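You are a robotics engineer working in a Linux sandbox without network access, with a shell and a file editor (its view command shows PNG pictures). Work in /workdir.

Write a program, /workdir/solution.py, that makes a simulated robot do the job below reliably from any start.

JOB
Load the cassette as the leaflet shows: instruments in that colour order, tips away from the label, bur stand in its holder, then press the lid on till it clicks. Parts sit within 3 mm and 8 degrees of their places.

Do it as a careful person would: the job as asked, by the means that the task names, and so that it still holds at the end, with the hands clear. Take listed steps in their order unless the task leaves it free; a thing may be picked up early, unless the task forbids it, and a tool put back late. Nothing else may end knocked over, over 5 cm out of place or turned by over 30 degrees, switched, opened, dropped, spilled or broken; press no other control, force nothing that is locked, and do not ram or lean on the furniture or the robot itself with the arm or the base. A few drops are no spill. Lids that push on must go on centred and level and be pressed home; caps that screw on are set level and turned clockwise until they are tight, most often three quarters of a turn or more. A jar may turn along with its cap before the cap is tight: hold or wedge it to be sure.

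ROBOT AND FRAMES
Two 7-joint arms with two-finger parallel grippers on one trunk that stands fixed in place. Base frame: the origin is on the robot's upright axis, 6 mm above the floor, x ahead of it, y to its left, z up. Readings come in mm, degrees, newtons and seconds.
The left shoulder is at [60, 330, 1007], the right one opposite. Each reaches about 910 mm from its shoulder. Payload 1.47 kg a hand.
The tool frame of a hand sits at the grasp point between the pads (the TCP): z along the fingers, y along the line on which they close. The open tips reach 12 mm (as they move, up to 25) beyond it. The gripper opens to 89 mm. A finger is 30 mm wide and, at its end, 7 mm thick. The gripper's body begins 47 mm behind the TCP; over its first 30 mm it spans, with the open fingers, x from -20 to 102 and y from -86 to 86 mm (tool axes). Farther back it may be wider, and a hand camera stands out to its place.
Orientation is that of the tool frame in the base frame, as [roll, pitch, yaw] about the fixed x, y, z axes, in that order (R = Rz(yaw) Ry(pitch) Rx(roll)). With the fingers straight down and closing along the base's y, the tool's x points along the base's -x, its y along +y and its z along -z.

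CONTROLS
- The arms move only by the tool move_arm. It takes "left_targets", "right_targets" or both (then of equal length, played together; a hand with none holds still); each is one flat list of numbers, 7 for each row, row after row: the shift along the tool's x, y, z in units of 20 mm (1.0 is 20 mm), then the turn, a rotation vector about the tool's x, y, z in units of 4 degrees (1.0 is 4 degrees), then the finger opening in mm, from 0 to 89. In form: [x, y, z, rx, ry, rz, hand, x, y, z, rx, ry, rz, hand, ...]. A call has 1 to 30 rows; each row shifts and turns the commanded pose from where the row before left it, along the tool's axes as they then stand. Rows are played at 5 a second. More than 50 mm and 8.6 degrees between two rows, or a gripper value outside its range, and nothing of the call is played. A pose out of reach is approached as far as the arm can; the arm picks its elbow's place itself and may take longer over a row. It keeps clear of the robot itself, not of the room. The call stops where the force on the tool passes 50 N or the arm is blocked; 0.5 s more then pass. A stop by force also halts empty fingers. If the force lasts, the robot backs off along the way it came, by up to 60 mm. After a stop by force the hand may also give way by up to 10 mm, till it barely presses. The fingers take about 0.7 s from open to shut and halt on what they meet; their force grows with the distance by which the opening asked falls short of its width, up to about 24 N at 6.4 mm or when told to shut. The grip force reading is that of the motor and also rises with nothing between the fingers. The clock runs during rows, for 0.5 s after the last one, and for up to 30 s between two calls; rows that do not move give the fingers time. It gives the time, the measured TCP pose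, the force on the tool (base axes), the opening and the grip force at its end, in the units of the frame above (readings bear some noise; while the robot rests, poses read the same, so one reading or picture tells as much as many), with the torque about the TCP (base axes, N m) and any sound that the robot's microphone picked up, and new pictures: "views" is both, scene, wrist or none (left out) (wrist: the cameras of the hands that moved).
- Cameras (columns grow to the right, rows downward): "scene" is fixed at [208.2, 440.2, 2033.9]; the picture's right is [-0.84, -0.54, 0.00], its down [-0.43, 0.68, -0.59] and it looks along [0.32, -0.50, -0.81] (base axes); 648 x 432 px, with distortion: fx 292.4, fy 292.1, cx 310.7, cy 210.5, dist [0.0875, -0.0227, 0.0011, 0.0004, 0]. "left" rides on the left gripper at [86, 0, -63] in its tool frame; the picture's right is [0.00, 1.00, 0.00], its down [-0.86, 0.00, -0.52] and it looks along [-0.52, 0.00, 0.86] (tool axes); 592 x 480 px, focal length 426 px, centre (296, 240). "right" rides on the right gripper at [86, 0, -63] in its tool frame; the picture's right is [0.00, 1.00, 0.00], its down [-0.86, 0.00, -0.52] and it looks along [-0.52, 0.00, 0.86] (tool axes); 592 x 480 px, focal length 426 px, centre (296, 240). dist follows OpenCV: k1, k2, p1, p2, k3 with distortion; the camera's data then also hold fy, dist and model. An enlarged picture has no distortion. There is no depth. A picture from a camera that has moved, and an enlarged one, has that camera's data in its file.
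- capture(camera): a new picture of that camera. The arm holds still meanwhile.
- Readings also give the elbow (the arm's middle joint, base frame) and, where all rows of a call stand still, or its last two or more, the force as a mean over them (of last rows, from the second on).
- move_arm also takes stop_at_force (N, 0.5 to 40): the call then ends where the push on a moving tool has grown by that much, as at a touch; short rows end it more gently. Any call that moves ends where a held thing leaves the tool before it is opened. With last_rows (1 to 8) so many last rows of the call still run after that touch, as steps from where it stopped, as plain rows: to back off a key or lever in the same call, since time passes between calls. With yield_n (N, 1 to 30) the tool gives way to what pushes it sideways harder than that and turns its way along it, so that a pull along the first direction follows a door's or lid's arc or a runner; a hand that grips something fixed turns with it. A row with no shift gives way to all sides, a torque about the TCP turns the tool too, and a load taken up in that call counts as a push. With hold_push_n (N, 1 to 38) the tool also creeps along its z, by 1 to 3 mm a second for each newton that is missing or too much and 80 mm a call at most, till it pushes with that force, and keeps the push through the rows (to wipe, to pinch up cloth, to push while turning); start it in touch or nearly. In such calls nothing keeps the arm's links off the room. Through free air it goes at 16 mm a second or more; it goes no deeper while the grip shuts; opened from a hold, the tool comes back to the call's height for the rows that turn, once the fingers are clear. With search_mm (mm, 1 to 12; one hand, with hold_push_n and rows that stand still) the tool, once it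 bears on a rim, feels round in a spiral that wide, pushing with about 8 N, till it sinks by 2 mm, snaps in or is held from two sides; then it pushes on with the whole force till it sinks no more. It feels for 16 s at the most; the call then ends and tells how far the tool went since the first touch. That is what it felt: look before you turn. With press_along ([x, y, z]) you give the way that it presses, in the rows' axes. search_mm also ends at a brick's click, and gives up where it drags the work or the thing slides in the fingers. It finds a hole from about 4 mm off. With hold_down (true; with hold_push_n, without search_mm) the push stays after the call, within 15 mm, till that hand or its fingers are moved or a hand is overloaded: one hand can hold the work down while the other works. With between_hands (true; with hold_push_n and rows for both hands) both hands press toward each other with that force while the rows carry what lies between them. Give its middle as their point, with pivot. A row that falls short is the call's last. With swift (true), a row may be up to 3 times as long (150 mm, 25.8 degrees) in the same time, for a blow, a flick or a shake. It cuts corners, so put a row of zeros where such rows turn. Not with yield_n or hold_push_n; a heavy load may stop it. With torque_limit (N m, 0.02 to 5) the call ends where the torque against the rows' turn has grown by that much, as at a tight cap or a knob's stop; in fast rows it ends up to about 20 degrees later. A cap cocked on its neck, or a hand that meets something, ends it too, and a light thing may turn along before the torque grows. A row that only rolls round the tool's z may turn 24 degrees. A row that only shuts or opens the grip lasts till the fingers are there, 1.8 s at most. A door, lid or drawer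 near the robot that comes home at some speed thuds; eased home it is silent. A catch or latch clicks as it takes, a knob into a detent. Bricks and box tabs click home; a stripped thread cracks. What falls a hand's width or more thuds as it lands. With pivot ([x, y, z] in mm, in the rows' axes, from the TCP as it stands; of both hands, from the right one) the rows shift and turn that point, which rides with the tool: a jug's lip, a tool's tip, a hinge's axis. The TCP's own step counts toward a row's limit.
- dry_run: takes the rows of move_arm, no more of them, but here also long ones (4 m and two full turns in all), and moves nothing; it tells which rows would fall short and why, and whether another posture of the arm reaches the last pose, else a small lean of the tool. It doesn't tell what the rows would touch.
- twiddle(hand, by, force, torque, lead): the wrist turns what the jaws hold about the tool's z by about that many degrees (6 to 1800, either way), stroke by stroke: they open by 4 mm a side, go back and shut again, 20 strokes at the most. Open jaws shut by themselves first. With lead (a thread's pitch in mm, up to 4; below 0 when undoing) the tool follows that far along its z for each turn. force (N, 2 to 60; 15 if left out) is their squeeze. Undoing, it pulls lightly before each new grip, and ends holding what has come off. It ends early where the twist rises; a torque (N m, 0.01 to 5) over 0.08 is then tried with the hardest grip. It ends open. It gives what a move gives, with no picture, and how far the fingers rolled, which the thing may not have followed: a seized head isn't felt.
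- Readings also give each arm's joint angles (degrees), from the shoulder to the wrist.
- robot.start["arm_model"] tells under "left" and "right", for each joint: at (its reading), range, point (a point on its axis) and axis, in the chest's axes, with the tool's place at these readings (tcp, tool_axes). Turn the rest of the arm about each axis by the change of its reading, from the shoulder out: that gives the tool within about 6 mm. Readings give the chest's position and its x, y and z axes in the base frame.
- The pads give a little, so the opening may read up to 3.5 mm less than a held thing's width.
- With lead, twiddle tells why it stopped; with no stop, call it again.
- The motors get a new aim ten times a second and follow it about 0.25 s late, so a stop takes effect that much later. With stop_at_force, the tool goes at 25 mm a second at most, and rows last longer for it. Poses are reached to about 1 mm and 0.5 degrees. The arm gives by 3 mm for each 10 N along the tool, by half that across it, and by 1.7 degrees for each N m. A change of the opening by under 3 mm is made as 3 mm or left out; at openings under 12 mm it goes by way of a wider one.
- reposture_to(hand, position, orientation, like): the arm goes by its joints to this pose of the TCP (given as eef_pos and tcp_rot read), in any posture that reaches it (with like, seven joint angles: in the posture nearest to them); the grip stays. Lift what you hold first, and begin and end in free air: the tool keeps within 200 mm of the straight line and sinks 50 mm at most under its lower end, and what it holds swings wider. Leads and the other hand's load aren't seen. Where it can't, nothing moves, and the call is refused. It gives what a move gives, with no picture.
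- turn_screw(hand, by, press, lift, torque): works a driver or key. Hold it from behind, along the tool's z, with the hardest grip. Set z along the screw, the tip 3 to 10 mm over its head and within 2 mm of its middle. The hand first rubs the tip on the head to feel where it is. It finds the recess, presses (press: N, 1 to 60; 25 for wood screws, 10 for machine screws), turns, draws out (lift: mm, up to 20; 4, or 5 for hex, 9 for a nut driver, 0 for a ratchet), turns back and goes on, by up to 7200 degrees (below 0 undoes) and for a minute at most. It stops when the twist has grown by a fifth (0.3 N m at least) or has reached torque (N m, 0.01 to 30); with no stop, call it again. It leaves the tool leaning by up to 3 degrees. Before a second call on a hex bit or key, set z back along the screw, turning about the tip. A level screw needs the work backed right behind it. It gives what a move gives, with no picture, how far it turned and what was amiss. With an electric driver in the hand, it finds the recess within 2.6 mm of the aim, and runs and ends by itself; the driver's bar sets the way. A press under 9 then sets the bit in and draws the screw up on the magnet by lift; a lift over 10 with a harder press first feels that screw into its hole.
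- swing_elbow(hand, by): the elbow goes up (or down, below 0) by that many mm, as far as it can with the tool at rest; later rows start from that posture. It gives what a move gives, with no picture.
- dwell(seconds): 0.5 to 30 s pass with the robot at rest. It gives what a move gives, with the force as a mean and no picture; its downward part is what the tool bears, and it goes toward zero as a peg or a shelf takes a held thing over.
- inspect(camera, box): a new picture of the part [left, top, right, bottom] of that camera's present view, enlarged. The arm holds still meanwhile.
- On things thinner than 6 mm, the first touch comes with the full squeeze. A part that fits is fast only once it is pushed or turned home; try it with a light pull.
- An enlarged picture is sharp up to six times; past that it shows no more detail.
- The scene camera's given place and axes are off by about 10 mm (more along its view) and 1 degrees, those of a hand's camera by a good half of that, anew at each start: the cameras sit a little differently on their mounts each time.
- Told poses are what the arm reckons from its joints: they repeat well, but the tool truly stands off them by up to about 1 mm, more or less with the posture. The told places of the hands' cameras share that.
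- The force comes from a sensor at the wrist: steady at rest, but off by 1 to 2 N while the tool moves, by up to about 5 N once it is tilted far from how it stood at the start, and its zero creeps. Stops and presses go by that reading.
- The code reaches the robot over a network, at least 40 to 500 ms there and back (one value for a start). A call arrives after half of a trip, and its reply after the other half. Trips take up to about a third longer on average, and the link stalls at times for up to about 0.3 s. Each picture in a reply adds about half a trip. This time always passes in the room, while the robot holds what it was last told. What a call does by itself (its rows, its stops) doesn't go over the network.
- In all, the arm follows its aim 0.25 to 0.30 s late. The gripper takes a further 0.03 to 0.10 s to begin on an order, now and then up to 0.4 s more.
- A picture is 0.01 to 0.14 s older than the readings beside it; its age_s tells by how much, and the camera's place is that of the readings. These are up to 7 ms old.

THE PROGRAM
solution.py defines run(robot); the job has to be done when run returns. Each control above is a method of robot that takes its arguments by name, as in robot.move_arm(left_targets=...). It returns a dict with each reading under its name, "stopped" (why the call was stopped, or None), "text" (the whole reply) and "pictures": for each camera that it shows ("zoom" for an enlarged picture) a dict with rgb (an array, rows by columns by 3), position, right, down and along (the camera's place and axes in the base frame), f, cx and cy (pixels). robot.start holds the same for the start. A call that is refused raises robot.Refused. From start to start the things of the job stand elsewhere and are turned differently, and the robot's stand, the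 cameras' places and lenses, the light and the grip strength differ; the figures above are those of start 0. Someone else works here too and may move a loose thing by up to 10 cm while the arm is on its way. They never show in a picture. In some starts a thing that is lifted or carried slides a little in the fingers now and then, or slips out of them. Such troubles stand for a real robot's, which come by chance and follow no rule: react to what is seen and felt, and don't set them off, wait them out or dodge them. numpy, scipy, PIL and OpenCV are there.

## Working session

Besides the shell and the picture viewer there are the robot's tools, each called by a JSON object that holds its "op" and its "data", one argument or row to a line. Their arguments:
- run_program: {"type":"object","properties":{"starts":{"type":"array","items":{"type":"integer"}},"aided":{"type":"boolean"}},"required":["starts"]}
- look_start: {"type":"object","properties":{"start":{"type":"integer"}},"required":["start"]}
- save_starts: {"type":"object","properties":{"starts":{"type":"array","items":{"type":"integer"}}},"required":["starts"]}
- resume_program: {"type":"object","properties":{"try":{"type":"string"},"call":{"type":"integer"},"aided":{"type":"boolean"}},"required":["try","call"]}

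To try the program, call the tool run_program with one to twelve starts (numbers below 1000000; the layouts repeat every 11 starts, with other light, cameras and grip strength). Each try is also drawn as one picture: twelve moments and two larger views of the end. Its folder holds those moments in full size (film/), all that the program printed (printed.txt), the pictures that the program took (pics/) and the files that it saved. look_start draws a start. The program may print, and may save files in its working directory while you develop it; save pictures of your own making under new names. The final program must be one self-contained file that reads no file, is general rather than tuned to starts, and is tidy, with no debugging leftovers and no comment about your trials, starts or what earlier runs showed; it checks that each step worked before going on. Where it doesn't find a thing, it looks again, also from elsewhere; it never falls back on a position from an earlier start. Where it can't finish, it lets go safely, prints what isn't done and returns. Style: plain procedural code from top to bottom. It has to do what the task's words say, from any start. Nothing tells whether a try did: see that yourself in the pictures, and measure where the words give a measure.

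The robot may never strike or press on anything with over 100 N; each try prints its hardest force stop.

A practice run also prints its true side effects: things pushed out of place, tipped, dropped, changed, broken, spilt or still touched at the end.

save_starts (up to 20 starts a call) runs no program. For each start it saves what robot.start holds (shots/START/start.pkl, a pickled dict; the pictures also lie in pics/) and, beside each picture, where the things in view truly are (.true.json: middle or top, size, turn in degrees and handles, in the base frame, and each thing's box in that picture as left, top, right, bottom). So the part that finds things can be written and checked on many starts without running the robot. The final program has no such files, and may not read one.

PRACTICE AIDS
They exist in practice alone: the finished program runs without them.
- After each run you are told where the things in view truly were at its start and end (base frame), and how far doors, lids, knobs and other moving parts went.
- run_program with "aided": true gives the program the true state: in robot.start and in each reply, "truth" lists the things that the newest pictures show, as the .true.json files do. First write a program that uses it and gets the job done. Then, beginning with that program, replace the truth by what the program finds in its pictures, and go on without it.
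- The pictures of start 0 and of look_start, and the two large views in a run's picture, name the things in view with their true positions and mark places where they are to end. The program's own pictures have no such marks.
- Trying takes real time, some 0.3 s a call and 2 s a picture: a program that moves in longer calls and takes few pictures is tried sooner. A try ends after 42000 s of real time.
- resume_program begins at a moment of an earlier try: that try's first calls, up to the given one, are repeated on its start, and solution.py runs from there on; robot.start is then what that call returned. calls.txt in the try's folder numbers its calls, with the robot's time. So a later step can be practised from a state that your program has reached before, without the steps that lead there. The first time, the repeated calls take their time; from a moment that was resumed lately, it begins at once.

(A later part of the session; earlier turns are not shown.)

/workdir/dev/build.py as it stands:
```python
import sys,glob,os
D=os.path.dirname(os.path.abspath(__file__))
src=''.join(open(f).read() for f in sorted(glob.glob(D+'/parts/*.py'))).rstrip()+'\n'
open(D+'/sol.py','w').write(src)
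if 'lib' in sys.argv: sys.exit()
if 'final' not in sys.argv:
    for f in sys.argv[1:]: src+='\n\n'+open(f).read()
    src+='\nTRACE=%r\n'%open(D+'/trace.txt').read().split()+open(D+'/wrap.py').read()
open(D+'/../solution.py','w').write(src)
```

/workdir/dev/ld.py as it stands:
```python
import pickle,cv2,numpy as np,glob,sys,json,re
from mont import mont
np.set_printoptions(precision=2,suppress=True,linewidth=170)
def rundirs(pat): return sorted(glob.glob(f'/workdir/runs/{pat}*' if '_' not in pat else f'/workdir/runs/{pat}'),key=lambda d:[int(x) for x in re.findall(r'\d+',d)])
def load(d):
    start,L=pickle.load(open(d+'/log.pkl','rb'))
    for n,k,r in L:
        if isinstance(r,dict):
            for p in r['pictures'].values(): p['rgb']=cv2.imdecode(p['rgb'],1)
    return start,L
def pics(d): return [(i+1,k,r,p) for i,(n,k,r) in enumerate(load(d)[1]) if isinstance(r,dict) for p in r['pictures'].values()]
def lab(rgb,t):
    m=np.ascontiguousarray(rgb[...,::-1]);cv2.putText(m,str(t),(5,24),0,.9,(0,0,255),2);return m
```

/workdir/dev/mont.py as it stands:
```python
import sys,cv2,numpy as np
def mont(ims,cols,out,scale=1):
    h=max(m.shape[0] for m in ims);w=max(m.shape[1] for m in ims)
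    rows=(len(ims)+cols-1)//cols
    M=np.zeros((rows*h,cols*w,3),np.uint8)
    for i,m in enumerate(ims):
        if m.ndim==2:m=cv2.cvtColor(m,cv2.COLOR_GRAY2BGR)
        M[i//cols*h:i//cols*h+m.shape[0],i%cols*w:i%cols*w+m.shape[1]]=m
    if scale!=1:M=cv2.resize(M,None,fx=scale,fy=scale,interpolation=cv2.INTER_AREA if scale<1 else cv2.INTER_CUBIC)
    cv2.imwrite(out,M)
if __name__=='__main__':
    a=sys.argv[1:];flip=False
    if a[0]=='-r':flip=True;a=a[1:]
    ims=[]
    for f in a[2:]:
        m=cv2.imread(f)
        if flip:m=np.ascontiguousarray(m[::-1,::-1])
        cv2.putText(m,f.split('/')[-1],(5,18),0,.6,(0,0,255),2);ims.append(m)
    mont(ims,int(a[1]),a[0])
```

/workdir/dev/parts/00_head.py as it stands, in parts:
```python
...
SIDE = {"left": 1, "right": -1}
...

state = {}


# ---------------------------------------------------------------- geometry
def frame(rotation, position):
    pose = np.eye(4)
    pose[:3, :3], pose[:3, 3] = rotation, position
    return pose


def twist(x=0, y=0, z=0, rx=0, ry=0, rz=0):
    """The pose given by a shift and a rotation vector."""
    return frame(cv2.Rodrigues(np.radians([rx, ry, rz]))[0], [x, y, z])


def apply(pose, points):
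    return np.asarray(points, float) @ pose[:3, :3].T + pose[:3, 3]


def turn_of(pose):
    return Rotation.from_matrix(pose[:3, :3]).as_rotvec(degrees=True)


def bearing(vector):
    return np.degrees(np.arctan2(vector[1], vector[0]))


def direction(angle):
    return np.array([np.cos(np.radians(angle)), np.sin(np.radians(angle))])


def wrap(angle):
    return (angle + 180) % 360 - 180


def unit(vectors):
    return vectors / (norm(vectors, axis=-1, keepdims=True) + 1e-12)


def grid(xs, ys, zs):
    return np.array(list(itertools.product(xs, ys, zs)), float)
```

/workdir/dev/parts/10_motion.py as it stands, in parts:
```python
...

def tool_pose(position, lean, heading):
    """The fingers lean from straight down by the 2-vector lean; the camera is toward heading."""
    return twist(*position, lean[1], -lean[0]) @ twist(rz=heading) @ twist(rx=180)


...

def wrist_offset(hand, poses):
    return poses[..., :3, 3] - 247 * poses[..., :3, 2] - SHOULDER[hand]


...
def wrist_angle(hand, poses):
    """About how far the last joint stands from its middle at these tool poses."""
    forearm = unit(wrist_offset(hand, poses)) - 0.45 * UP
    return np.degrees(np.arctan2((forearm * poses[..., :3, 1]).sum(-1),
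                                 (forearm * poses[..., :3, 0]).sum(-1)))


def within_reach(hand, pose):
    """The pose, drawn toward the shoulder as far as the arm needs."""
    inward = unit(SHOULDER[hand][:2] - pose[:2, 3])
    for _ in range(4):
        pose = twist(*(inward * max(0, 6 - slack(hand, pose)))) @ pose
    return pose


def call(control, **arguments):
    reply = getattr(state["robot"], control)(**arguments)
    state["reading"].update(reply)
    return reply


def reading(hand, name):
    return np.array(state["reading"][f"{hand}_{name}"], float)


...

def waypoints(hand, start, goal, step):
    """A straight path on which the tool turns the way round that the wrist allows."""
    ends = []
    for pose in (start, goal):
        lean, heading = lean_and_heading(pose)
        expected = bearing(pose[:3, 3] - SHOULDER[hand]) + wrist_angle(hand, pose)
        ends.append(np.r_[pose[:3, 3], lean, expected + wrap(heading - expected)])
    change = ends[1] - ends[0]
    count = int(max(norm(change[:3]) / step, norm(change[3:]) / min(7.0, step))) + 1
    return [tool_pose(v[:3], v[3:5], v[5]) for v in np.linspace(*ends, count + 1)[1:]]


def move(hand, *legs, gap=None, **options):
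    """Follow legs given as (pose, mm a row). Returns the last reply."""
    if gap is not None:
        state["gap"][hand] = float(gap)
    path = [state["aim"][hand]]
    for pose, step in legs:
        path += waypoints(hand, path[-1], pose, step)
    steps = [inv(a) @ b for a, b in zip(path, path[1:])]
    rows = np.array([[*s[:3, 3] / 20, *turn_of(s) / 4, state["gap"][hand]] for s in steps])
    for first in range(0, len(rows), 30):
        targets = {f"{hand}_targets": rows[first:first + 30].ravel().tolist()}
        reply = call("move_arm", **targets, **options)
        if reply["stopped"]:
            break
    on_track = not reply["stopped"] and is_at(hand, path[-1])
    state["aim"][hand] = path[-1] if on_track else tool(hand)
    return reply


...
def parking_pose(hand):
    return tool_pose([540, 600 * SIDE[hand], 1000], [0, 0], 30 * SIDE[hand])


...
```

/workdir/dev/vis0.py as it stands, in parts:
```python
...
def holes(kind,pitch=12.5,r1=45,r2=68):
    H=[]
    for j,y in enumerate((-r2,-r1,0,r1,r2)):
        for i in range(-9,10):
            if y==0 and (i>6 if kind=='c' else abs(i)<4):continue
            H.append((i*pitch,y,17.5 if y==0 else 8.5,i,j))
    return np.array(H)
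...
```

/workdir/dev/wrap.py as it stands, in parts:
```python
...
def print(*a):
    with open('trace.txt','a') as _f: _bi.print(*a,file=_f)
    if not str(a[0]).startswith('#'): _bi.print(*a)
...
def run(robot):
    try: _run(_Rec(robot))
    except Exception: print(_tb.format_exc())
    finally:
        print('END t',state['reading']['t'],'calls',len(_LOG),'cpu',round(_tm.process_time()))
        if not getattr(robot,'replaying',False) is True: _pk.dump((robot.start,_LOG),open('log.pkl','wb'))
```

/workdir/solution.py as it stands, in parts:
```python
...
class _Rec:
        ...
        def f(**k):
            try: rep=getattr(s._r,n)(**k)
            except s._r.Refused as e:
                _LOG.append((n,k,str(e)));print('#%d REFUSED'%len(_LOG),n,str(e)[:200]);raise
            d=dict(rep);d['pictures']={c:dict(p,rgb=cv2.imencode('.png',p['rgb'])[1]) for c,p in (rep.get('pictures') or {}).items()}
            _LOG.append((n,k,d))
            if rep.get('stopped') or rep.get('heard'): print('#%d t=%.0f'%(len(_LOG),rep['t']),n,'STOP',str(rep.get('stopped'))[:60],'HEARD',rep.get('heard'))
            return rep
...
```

View /tmp/a.png

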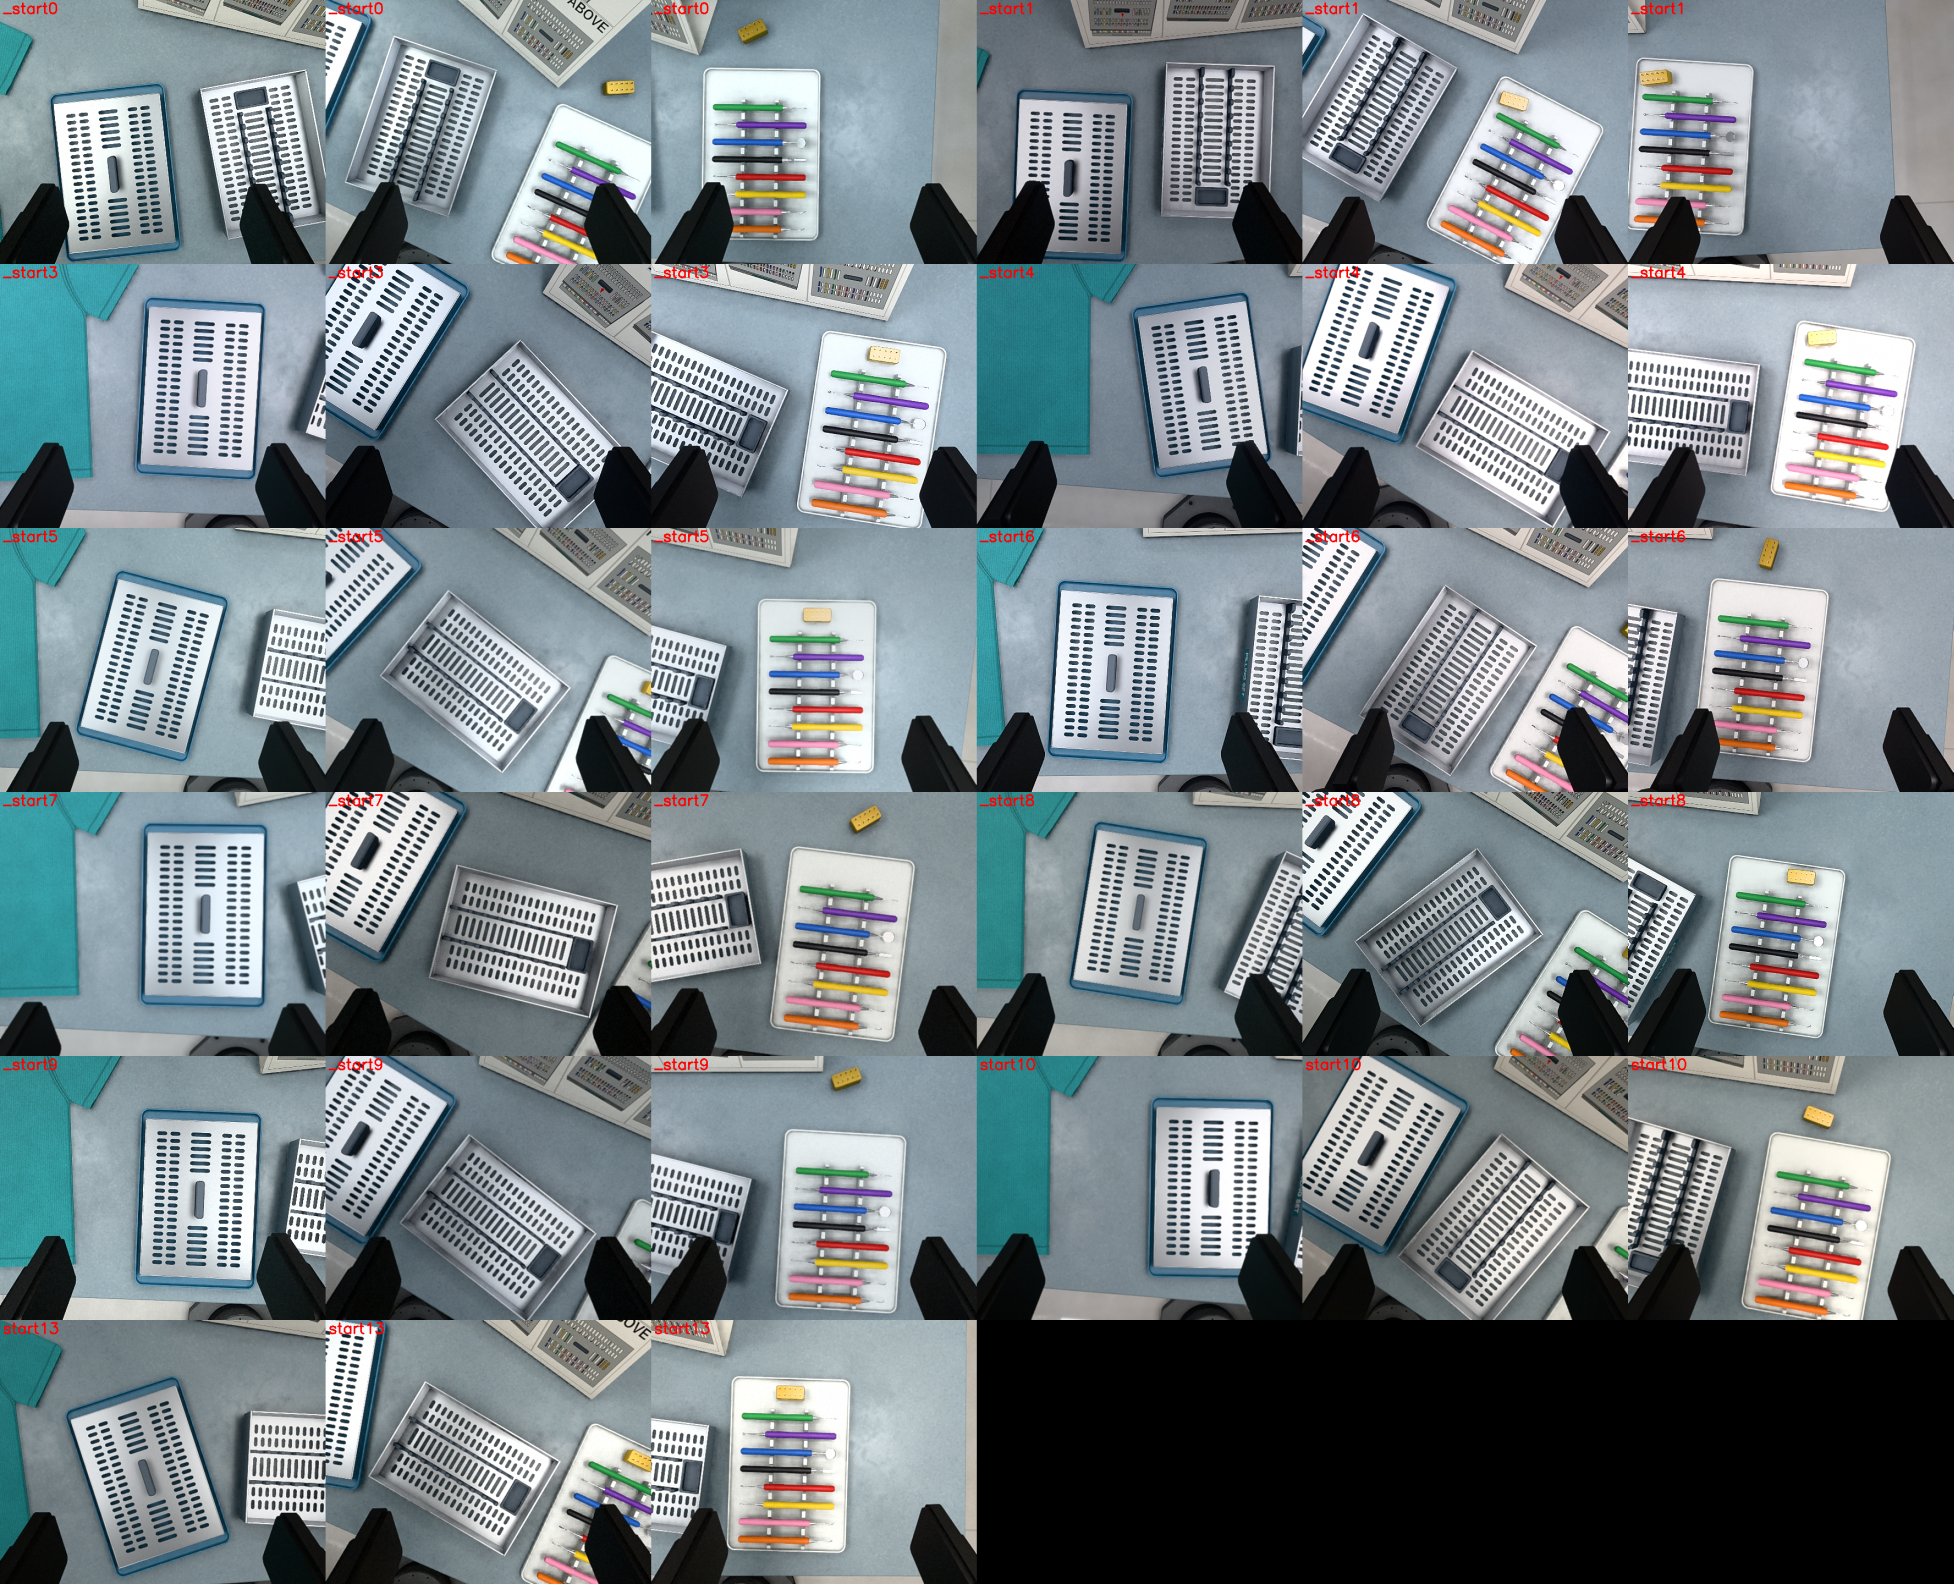

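View /tmp/b.png

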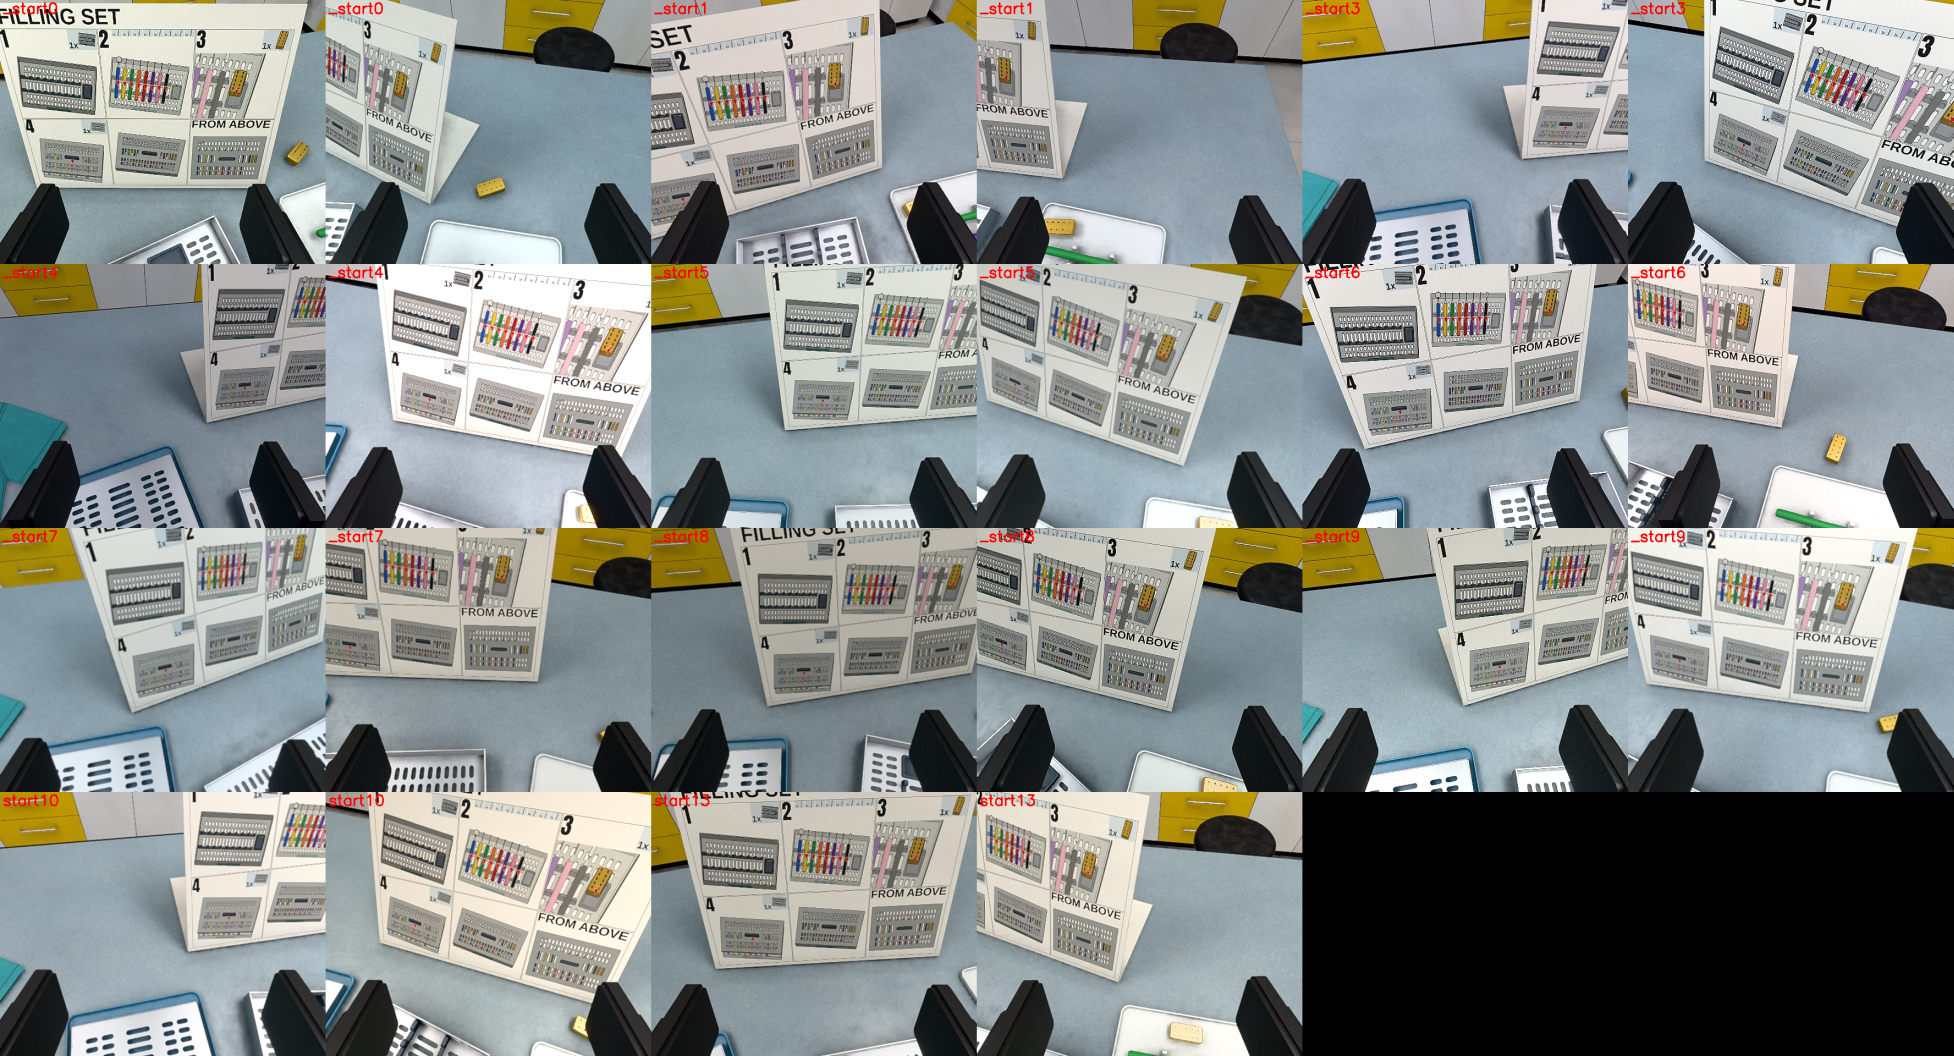

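```bash
cd /workdir/dev; python3 - <<'E'
s=open('parts/00_head.py').read()
s=s.replace('''
state = {}
''','''
# A finger as blocks: distance from its tip, thickness, half width.
FINGER = [(0, 7, 15), (8, 13.2, 15), (41, 23, 17), (52, 42, 20)]

# Colours as hue, its tolerance, and the least and greatest saturation.
COLOURS = {"blue": (219, 16, 0.52, 2), "yellow": (50, 13, 0.4, 2), "green": (135, 28, 0.35, 2),
           "orange": (25, 12, 0.45, 2), "red": (0, 12, 0.6, 2), "purple": (270, 26, 0.35, 2),
           "pink": (334, 20, 0.2, 0.62), "stand": (46, 17, 0.16, 2)}
INSTRUMENTS = ["black", "blue", "green", "orange", "pink", "purple", "red", "yellow"]

# An instrument's y runs along its axis toward the tip. The handle's outline is y and radius.
HANDLE = np.array([(-84, 3.7), (-80.7, 5.9), (-33, 5.9), (-24, 5.4), (-1, 5.4), (8, 5.9),
                   (39, 5.9), (42, 4.0)])
STAND_SIZE = (24, 50, 16)

# The cassette's frame lies on its floor, x toward the holder and y away from the label.
# The lid's frame lies on its top plate.
FLOOR_HEIGHT = 5.0
HOLE_PITCH = 12.5
HOLE_ROWS = (-68, -45, 0, 45, 68)

state = {}
''')
open('parts/00_head.py','w').write(s)
s=open('parts/10_motion.py').read()
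a=s.index('def tool_pose');b=s.index('def wrist_offset')
s=s[:a]+'''def tool_pose(position, heading, lean=0, side_lean=0):
    """Fingers down with the camera toward heading; lean swings their tips that way too."""
    return twist(*position, rz=heading) @ twist(rx=side_lean, ry=-lean) @ twist(rx=180)


def tool_angles(pose):
    """The heading, lean and side lean of a tool pose."""
    leaning = unit(pose[:2, 2]) * np.degrees(np.arccos(np.clip(-pose[2, 2], -1, 1)))
    heading = bearing((twist(rx=-leaning[1], ry=leaning[0]) @ pose)[:, 0])
    return heading, leaning @ direction(heading), leaning @ direction(heading + 90)


def fingertip(gap):
    """How far the fingertips reach beyond the TCP."""
    return np.interp(gap, [0, 12, 24, 30, 50, 60, 89], [24.2, 25, 25, 24.7, 22.6, 20.9, 12.1])


'''+s[b:]
a=s.index('def waypoints');b=s.index('def move')
s=s[:a]+'''def waypoints(hand, start, goal, step):
    """A direct path on which a load stays level and turns the way round that the wrist allows."""
    ends = []
    for pose in (start, goal):
        heading, *leans = tool_angles(pose)
        expected = bearing(wrist_offset(hand, pose)) - wrist_angle(hand, pose) * WSIGN
        ends.append(np.r_[pose[:3, 3], expected + wrap(heading - expected), leans])
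    change = ends[1] - ends[0]
    count = int(max(norm(change[:3]) / step, norm(change[3:]) / min(6.0, step))) + 1
    between = np.linspace(*ends, count + 1)[1:-1]
    return [within_reach(hand, tool_pose(v[:3], *v[3:]), 1) for v in between] + [goal]


'''.replace('- wrist_angle(hand, pose) * WSIGN','+ wrist_angle(hand, pose)')+s[b:]
s=s.replace("def within_reach(hand, pose):","def within_reach(hand, pose, spare=6):").replace("max(0, 6 - slack","max(0, spare - slack")
s=s.replace("tool_pose([540, 600 * SIDE[hand], 1000], [0, 0], 30 * SIDE[hand])","tool_pose([560, 580 * SIDE[hand], 980], 30 * SIDE[hand])")
open('parts/10_motion.py','w').write(s)
E
cat > parts/20_pictures.py <<'E'
# ---------------------------------------------------------------- pictures

def prepare(shot, hand):
    """Add a balanced copy, the camera's told pose and the fingers' state to a camera's shot."""
    rgb = cv2.GaussianBlur(shot["rgb"].astype(np.float32), (0, 0), 0.8)
    pixels = rgb[::4, ::4].reshape(-1, 3)
    greys = pixels[(pixels.min(1) > 0.7 * pixels.max(1)) & (pixels.max(1) < 250)]
    if len(greys) > 100:
        white = greys[greys.sum(1) >= np.percentile(greys.sum(1), 90)].mean(0)
        rgb *= white.mean() / white
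    axes = Rotation.from_matrix(np.c_[shot["right"], shot["down"], shot["along"]]).as_matrix()
    return dict(shot, hand=hand, balanced=rgb, told=frame(axes, shot["position"]),
                grey=np.sqrt(rgb @ np.float32([0.6, 0.4, 0]) + 5),
                tool=tool(hand), gap=float(reading(hand, "finger_gap")))


def look(hand):
    return prepare(call("capture", camera=hand)["pictures"][hand], hand)


def camera(picture):
    return picture["told"] @ state["mount"][picture["hand"]]


def project(picture, pose, points):
    """The pixels at which points given in the frame pose are seen."""
    seen = apply(inv(camera(picture)) @ pose, points)
    centre = [picture["cx"] - 0.5, picture["cy"] - 0.5]
    return seen[..., :2] / np.maximum(seen[..., 2:], 1) * picture["f"] + centre


def sample(image, pixels, outside=np.nan):
    return ndimage.map_coordinates(image, [pixels[..., 1], pixels[..., 0]], order=1, cval=outside)


def cover(picture, mask, pose, corners):
    """Clear the part of the mask that a convex body hides."""
    pixels = np.clip(project(picture, pose, corners), -5000, 5000).round().astype(np.int32)
    cv2.fillConvexPoly(mask, cv2.convexHull(pixels), 0)


def unhidden(picture):
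    """1 where the fingers leave the view free, else 0."""
    mask = np.ones(picture["grey"].shape, np.float32)
    inner, tip = picture["gap"] / 2, fingertip(picture["gap"])
    for (back, thick, half), side in itertools.product(FINGER, (-1, 1)):
        ys = [side * (inner - 1), side * (inner + thick + 4)]
        cover(picture, mask, picture["tool"], grid([-half - 2, half + 2], ys, [tip - back + 2, -40]))
    return mask


def ramp(values, middle, width):
    return np.clip((values - middle) / width + 0.5, 0, 1)


def colour_map(picture, name):
    """How well each pixel matches a part's colour, from 0 to 1."""
    hue, saturation, value = cv2.split(cv2.cvtColor(picture["balanced"], cv2.COLOR_RGB2HSV))
    if name == "black":
        around = cv2.morphologyEx(value, cv2.MORPH_CLOSE, np.ones((75, 75), np.uint8))
        darkness = ramp(np.log((around + 10) / (value + 10)), 0.9, 1.0)
        return darkness * ramp(value, 80, -50) * ramp(saturation * value, 20, -16)
    middle, tolerance, least, most = COLOURS[name]
    saturation = saturation * value / (value + 8)
    return (ramp(abs(wrap(hue - middle)), tolerance, -8)
            * ramp(saturation, least, 0.14) * ramp(saturation, most, -0.14))


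def search(picture, image, template, height, yaws):
    """The score and pose at which a template of 2 mm cells best matches a level plane."""
    eye = camera(picture)
    distance = (eye[2, 3] - height) / max(-eye[2, 2], 0.5)
    cells = int(0.45 * distance)
    plane = twist(*(eye[:2, 3] + eye[:2, 2] * distance - 2 * cells), height)
    ys, xs = np.indices((2 * cells, 2 * cells)) * 2.0
    pixels = project(picture, plane, np.dstack([xs, ys, 0 * xs])).astype(np.float32)
    flat = cv2.remap(image * unhidden(picture), pixels, None, cv2.INTER_LINEAR)
    middle = len(template) // 2
    best = (-np.inf, plane)
    for yaw in yaws:
        turning = cv2.getRotationMatrix2D((middle, middle), -float(yaw), 1)
        kernel = cv2.warpAffine(template, turning, template.shape)
        scores = cv2.filter2D(flat, -1, kernel, borderType=cv2.BORDER_CONSTANT)
        _, score, _, (x, y) = cv2.minMaxLoc(scores)
        if score > best[0]:
            best = (score, plane @ twist(2 * x, 2 * y, rz=yaw))
    return best


def adjust(pose, prior, spread, misfit):
    """The pose with the least misfit in pixels, held to prior within spread on each axis."""
    def residuals(change):
        return np.r_[misfit(prior @ twist(*change)), 0.5 * change / spread]

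    offset = inv(prior) @ pose
    start = np.r_[offset[:3, 3], turn_of(offset)]
    weights = np.ones(len(residuals(start)))
    for _ in range(8):
        errors = residuals(start)
        slopes = np.array([residuals(start + step) - errors for step in 0.01 * np.eye(6)]).T / 0.01
        scale = max(0.5, 2 * np.median(abs(errors)))
        weights[:-6] = 1 / np.sqrt(np.hypot(1, errors[:-6] / scale))
        start = start - np.linalg.lstsq(slopes * weights[:, None], errors * weights, rcond=None)[0]
    return prior @ twist(*start)


E
cat > parts/30_plates.py <<'E'
# ---------------------------------------------------------------- seeing the cassette and its lid

def has_hole(name, places):
    column, middle_row = np.round(places[:, 0] / HOLE_PITCH), abs(places[:, 1]) < 1
    blank = column > 6 if name == "cassette" else abs(column) < 4
    return (abs(column) <= 9) & ~(middle_row & blank)


def hole_places(columns=9):
    return grid(HOLE_PITCH * np.arange(-columns, columns + 1), HOLE_ROWS, [0])


def holes_of(name):
    return hole_places()[has_hole(name, hole_places())]


def strongest_rise(profiles, offsets):
    """Where each profile rises most steeply, and by how much a sample."""
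    slopes = np.nan_to_num(np.gradient(profiles, axis=1), nan=-1)
    top, at = slopes.max(1), offsets[slopes.argmax(1)]
    weights = np.maximum(slopes - 0.6 * top[:, None], 0) * (abs(offsets - at[:, None]) < 1) + 1e-12
    return (weights * offsets).sum(1) / weights.sum(1), top


def measure_holes(picture, pose, places, reach):
    """Which of these places of a plate show a hole, and the pixels of the holes' middles."""
    offsets = np.linspace(-reach, reach, int(reach * 10) + 1)
    middles, found = places.copy(), np.ones(len(places), bool)
    halves = np.c_[np.full(len(places), 3.3), np.where(places[:, 1] == 0, 17.5, 8.5)]
    for axis, breadth, tolerance in ((0, 4, 1.1), (1, 0.8, 1.5)):
        along, across = np.eye(3)[axis], np.eye(3)[1 - axis]
        strip = offsets[:, None, None] * along + np.linspace(-breadth, breadth, 5)[:, None] * across
        edges = []
        for side in (-1, 1):
            rims = middles + side * halves[:, axis, None] * along
            pixels = project(picture, pose, rims[:, None, None] + strip)
            at, slope = strongest_rise(side * sample(picture["grey"], pixels).mean(2), offsets)
            found &= slope > 0.04
            edges.append(at)
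        found &= abs(edges[1] - edges[0]) < tolerance
        middles[:, axis] += (edges[0] + edges[1]) / 2
    return found, project(picture, pose, middles)


def fit_plate(name, picture, prior, spread):
    """Refine a plate's pose by its holes. Returns it with the holes that agree, and their pixels."""
    places, pose = holes_of(name), prior
    for reach in (3.5, 3, 2.5, 2):
        found, pixels = measure_holes(picture, pose, places, reach)
        pose = adjust(pose, prior, spread,
                      lambda trial: (project(picture, trial, places) - pixels)[found].ravel())
    found &= norm(project(picture, pose, places) - pixels, axis=1) < 2
    return pose, places[found], pixels[found]


def detect_plate(name, picture, heights, yaws=range(0, 180, 3)):
    """Search a picture for the cassette or the lid. Returns what fit_plate does, or None."""
    template = np.zeros((604, 604), np.float32)
    for x, y, _ in holes_of(name):
        half = 14.2 if y == 0 else 5.2
        ends = [(int(302 + 2 * x), int(302 + 2 * (y + side * half))) for side in (-1, 1)]
        cv2.line(template, *ends, -1.0, 13)
    template = cv2.resize(template, (151, 151), interpolation=cv2.INTER_AREA)
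    template -= cv2.GaussianBlur(template, (0, 0), 3)
    detail = picture["grey"] - cv2.GaussianBlur(picture["grey"], (0, 0), 7)
    detail /= np.sqrt(cv2.GaussianBlur(detail ** 2, (0, 0), 9)) + 0.3
    spread = np.array([30, 30, 30, 2, 2, 10] if name == "cassette" else [30, 30, 30, 10, 10, 10])
    for _ in range(2):
        pose = max((search(picture, detail, template, z, yaws) for z in heights),
                   key=lambda match: match[0])[1]
        pose = fit_plate(name, picture, pose, spread)[0]
        # The pattern repeats, so the holes at its ends tell which plate it is and how it lies.
        places = hole_places(16)
        seen = places[measure_holes(picture, pose, places, 2)[0]]
        readings = []
        for kind, turns in (("cassette", (0, 180)), ("lid", (0,))):
            for column, turn in itertools.product(range(-6, 7), turns):
                shift = twist(column * HOLE_PITCH, rz=turn)
                strays = (~has_hole(kind, apply(inv(shift), seen))).sum()
                readings.append((strays + 1.5 * (kind == "cassette"), kind, shift))
        readings.sort(key=lambda option: option[0])
        first, second = [option for option in readings if option[1] == name][:2]
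        if first is readings[0] and second[0] - first[0] >= 2 and len(seen) >= 30:
            return fit_plate(name, picture, pose @ first[2], spread)
        cover(picture, detail, pose, grid([-135, 135], [-95, 95], [0]))
    return None


E
cat > tl.py <<'E'
import subprocess,sys,time
subprocess.run([sys.executable,'/workdir/dev/build.py','lib'])
from ld import *
from sol import *
import sol
state['mount']={h:np.eye(4) for h in SIDE}
def show(T): return np.r_[T[:3,3],Rotation.from_matrix(T[:3,:3]).as_euler('yxz',degrees=True)]
def prep(k,r,p):
    state['reading']=r;return prepare(p,k['camera'])
def truths(d):
    start,L=load(d);T={}
    for r in [start]+[r for n,k,r in L]:
        if isinstance(r,dict):
            for t in r.get('truth') or []: T[short(t['name'])]=t
    return T
def short(n): return {'open':'cassette','cassette':'lid','gold':'stand','white':'board','filling':'leaflet'}.get(n.split()[0],'tray' if 'lid board' in n else n.split()[0])
def old(run):
    out=[]
    for l in pickle.load(open(f'/workdir/runs/{run}_start2/log.pkl','rb')):
        h=l['hand'];state['reading']={h+'_eef_pos':l['pose'][0],h+'_tcp_rot':Rotation.from_matrix(l['pose'][1]).as_euler('xyz',degrees=True),h+'_finger_gap':l['gap']}
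        out.append(dict(prepare(l['pic'],h),tag=l['tag'],truth={short(t['name']):t for t in l['truth'] or []}))
    state['mount']={'left':twist(2.09,-2.77,-.35,-.37,-.4,-1.16),'right':twist(.5,1.9,1.4,-.14,.19,-.65)}
    return out
E
cat > t1.py <<'E'
from tl import *
T=tool_pose([700,-330,800],60,10,5);print(wrist_angle('right',T),tool_angles(T))
for d in rundirs('008'):
    P=pics(d);tr=truths(d);o=d[-7:]
    for name,ks in(('cassette',(0,1,3)),('lid',(1,3))):
        for k in ks:
            t=time.time();r=detect_plate(name,prep(*P[k][1:]),np.arange(715,790,12));g=tr[name]
            if r: e=show(r[0])-[*g['centre'][:2],g['foot_top_z'][0],0,0,g['yaw']];e[5]=wrap(e[5]);o+=f' {name[0]}{k} {np.round(e).astype(int).tolist()} n{len(r[1])}'
    print(o,round(time.time()-t,1))
E
python3 t1.py
```

```text
68.65384171231746 (np.float64(59.99999999999999), np.float64(9.999999999948436), np.float64(4.99999999997421))Traceback (most recent call last):
  File "/workdir/dev/t1.py", line 7, in <module>
    t=time.time();r=detect_plate(name,prep(*P[k][1:]),np.arange(715,790,12));g=tr[name]
                                      ~~~~^^^^^^^^^^^
  File "/workdir/dev/tl.py", line 9, in prep
    state['reading']=r;return prepare(p,k['camera'])
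                              ~~~~~~~^^^^^^^^^^^^^^^
  File "/workdir/dev/sol.py", line 238, in prepare
    tool=tool(hand), gap=float(reading(hand, "finger_gap")))
         ~~~~^^^^^^
  File "/workdir/dev/sol.py", line 143, in tool
    rotation = Rotation.from_euler("xyz", reading(hand, "tcp_rot"), degrees=True)
                                          ~~~~~~~^^^^^^^^^^^^^^^^^
  File "/workdir/dev/sol.py", line 139, in reading
    return np.array(state["reading"][f"{hand}_{name}"], float)
                    ~~~~~~~~~~~~~~~~^^^^^^^^^^^^^^^^^^
KeyError: 'right_tcp_rot'
```

```bash
cd /workdir/dev; python3 - <<'E'
from ld import *
s,L=load(rundirs('008')[0]);print(list(L[3][2]),L[3][2]['text'][:300]);print(list(L[2][2]));print({k:v for k,v in L[3][2]['pictures']['right'].items() if k!='rgb'})
s=open('ld.py').read()
a=s.index('def pics');b=s.index('def lab')
s=s[:a]+'''def pics(d):
    start,L=load(d);R=dict(start);out=[]
    for i,(n,k,r) in enumerate(L):
        if isinstance(r,dict):
            R.update(r);out+=[(i+1,k,dict(R),p) for p in r['pictures'].values()]
    return out
'''+s[b:]
open('ld.py','w').write(s)
E
python3 t1.py
```

```text
['stopped', 'text', 'taken', 'truth', 'pictures'] taken
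['stopped', 'text', 't', 'left_eef_pos', 'left_tcp_rot', 'left_ft_force', 'left_moment', 'left_finger_gap', 'left_gripper_force', 'left_joint angles', 'left_elbow', 'right_eef_pos', 'right_tcp_rot', 'right_ft_force', 'right_moment', 'right_finger_gap', 'right_gripper_force', 'right_joint angles', 'right_elbow', "right joints allow a turn about the tool's z of", 'chest position', 'chest axes', 'truth', 'pictures']
{'position': array([ 729.9, -298. , 1169.4]), 'right': array([ 0.05, -1.  ,  0.  ]), 'down': array([-1.  , -0.05,  0.  ]), 'along': array([-0., -0., -1.]), 'f': 425.8, 'cx': 296.0, 'cy': 240.0, 'age_s': 0.029}
68.65384171231746 (np.float64(59.99999999999999), np.float64(9.999999999948436), np.float64(4.99999999997421))
_start0 c1 [0, -4, 1, 0, 0, 0] n91 l3 [-3, 4, 5, 1, 0, 0] n88 2.0
_start1 c1 [-10, 0, 3, -1, 0, 0] n89 c3 [4, -1, 1, 1, 0, 0] n86 l3 [6, -1, 8, 0, 0, 180] n66 2.0
_start3 c1 [0, -3, 16, -1, 0, 0] n91 l1 [1, -4, 18, 0, 1, -180] n72 l3 [2, -2, 11, 0, 0, -180] n88 2.0
_start4 c1 [3, 0, 2, 0, 0, 1] n86 l3 [4, -3, 4, 0, 0, -1] n86 2.0
_start5 c1 [-2, 3, 3, 0, 0, 0] n91 l3 [-2, -4, 10, 0, 0, 180] n88 2.0
_start6 c1 [1, -5, -13, 0, 0, 1] n91 l3 [3, 6, 9, 0, -1, 180] n88 2.1
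_start7 c1 [-1, 0, 14, 0, 0, 0] n88 4.1
_start8 c1 [7, 1, 1, -1, 0, 0] n92 l1 [8, 1, 9, 1, 0, 180] n44 l3 [-3, -1, 9, -1, 0, 180] n41 2.1
_start9 c1 [1, -1, 4, 0, 0, 0] n90 l3 [6, -2, 12, 0, 0, -179] n88 2.1
start10 c1 [-1, -4, 7, 0, 1, 0] n92 4.1
start13 c1 [-3, 0, 4, 0, 0, 1] n92 l3 [-5, 0, 20, 1, 0, 0] n88 2.0
```

```bash
cd /workdir/dev; cat >> tl.py <<'E'
def rect(pic,T,w,h,s=2,img=None):
    u,v=np.meshgrid(np.arange(-w,w,1/s),np.arange(h,-h,-1/s));uv=project(pic,T,np.dstack([u,v,0*u])).astype('f4')
    return cv2.remap(pic['rgb'] if img is None else img,uv,None,cv2.INTER_CUBIC)
def dots(m,uv,c=(0,255,0),s=1,r=1):
    for p in np.reshape(uv,(-1,2)):
        if np.isfinite(p).all() and abs(p).max()<5000: cv2.circle(m,tuple(np.round(((p+.5)*s-.5)*16).astype(int).tolist()),16*r,c,-1,cv2.LINE_AA,4)
    return m
E
python3 - <<'E'
from tl import *
ims=[];f=sol.fit_plate
def g(n,p,pr,s):
    r=f(n,p,pr,s);print(show(pr),show(r[0]),len(r[1]));ims.append(dots(dots(lab(p['rgb'],n),project(p,pr,holes_of(n)),(0,0,255)),r[2]));return r
sol.fit_plate=g
for s in(7,8,10):
    d=rundirs(f'008_start{s}')[0];P=pics(d);print(truths(d)['lid']['centre']);detect_plate('lid',prep(*P[3][1:]),np.arange(715,790,12))
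mont(ims,3,'/tmp/a.png')
E
```

```text
[750.0, 234.0, 767.0]
[741.24 228.94 775.     0.     0.   177.  ] [741.69 230.29 777.89  -0.4    1.13 176.3 ] 13
[713.2  -37.08 763.     0.     0.   102.  ] [714.3  -36.12 762.49   0.06   0.07 101.94] 1
[752.0, 301.0, 752.0]
[749.13 299.58 751.     0.     0.   168.  ] [749.23 300.49 746.47  -0.82  -0.23 168.62] 41
[749.23 300.49 746.47  -0.82  -0.23 168.62] [749.23 300.49 746.47  -0.82  -0.23 168.62] 41
[717.0, 177.0, 767.0]
[723.06 175.84 763.     0.     0.   177.  ] [723.7  177.8  769.46   0.2   -0.24 176.59] 16
[816.87 159.85 727.     0.     0.    87.  ] [816.87 159.85 727.     0.     0.    87.  ] 0
```

View /tmp/a.png

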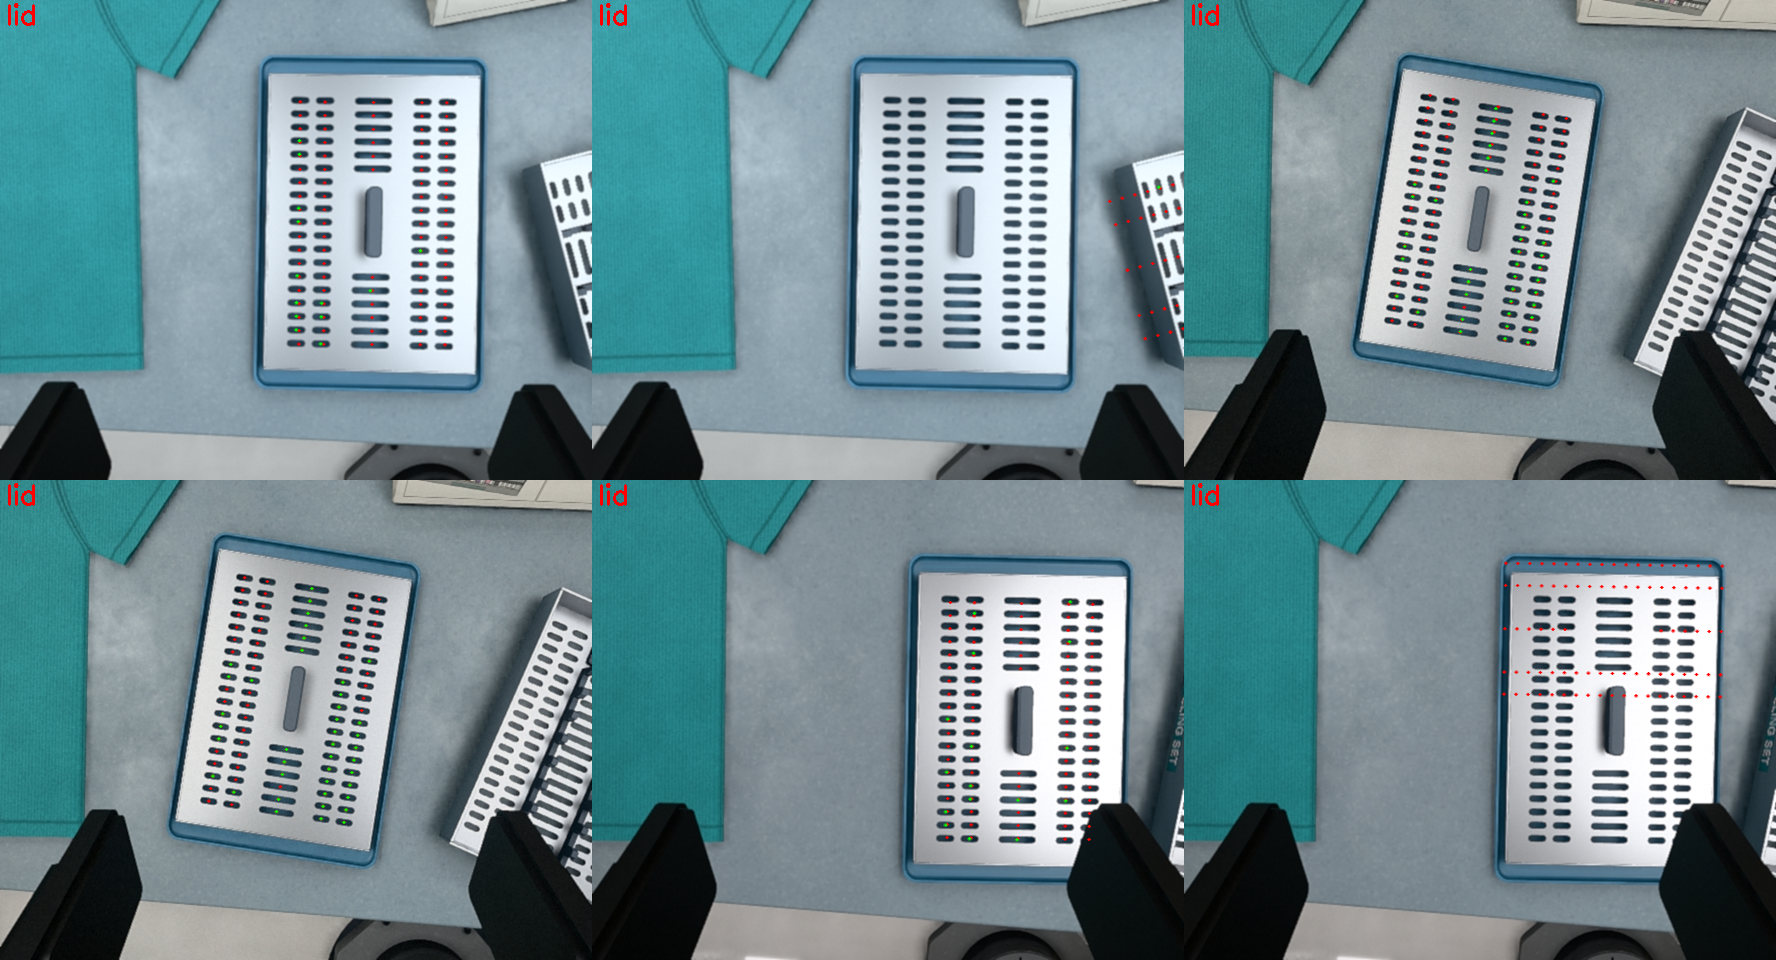

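```bash
cd /workdir/dev; python3 - <<'E'
from tl import *
f=sol.strongest_rise;R=[]
def g(*a): r=f(*a);R.append(r);return r
sol.strongest_rise=g
for s in(0,4,7,8,10):
    d=rundirs(f'008_start{s}')[0];P=pics(d)
    for name,k in(('lid',3),('cassette',1)):
        p=prep(*P[k][1:]);g0=p['grey'].copy();p['grey']=g0**2/20;r=detect_plate(name,p,np.arange(715,790,12));o=[]
        if not r: print(s,name,None);continue
        for pw in(1,2,4):
            p['grey']=g0**pw/(pw*10**(pw-1));measure_holes(p,r[0],holes_of(name),2);o.append((np.median(R[-3][0]-R[-4][0]),np.median(R[-1][0]-R[-2][0]),np.median(R[-1][1])))
        print(s,name,len(r[1]),np.ravel(o))
E
```

```text
0 lid 88 [-0.23 -0.61  0.74  0.15 -0.06  0.84  0.68  0.26  1.28]
0 cassette 92 [-0.26 -0.6   0.47  0.04 -0.24  0.47  0.52  0.23  0.53]
4 lid 86 [-0.41 -0.71  0.56 -0.01 -0.29  0.64  0.43  0.11  0.93]
4 cassette 91 [-0.84 -1.15  0.47 -0.59 -0.86  0.62 -0.09 -0.38  1.19]
7 lid 86 [-1.1  -1.65  0.52 -0.54 -1.1   0.6   0.39 -0.08  0.99]
7 cassette 92 [-0.67 -1.11  0.54 -0.26 -0.56  0.62  0.37  0.17  1.02]
8 lid 88 [-1.04 -1.5   0.51 -0.31 -0.72  0.58  0.41  0.08  0.84]
8 cassette 92 [ 0.02 -0.18  0.56  0.29  0.13  0.59  0.77  0.59  0.69]
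10 lid 84 [-1.15 -1.61  0.61 -0.4  -0.99  0.7   0.19 -0.11  1.19]
10 cassette 92 [-0.49 -0.92  0.47 -0.14 -0.53  0.58  0.42  0.12  0.9 ]
```

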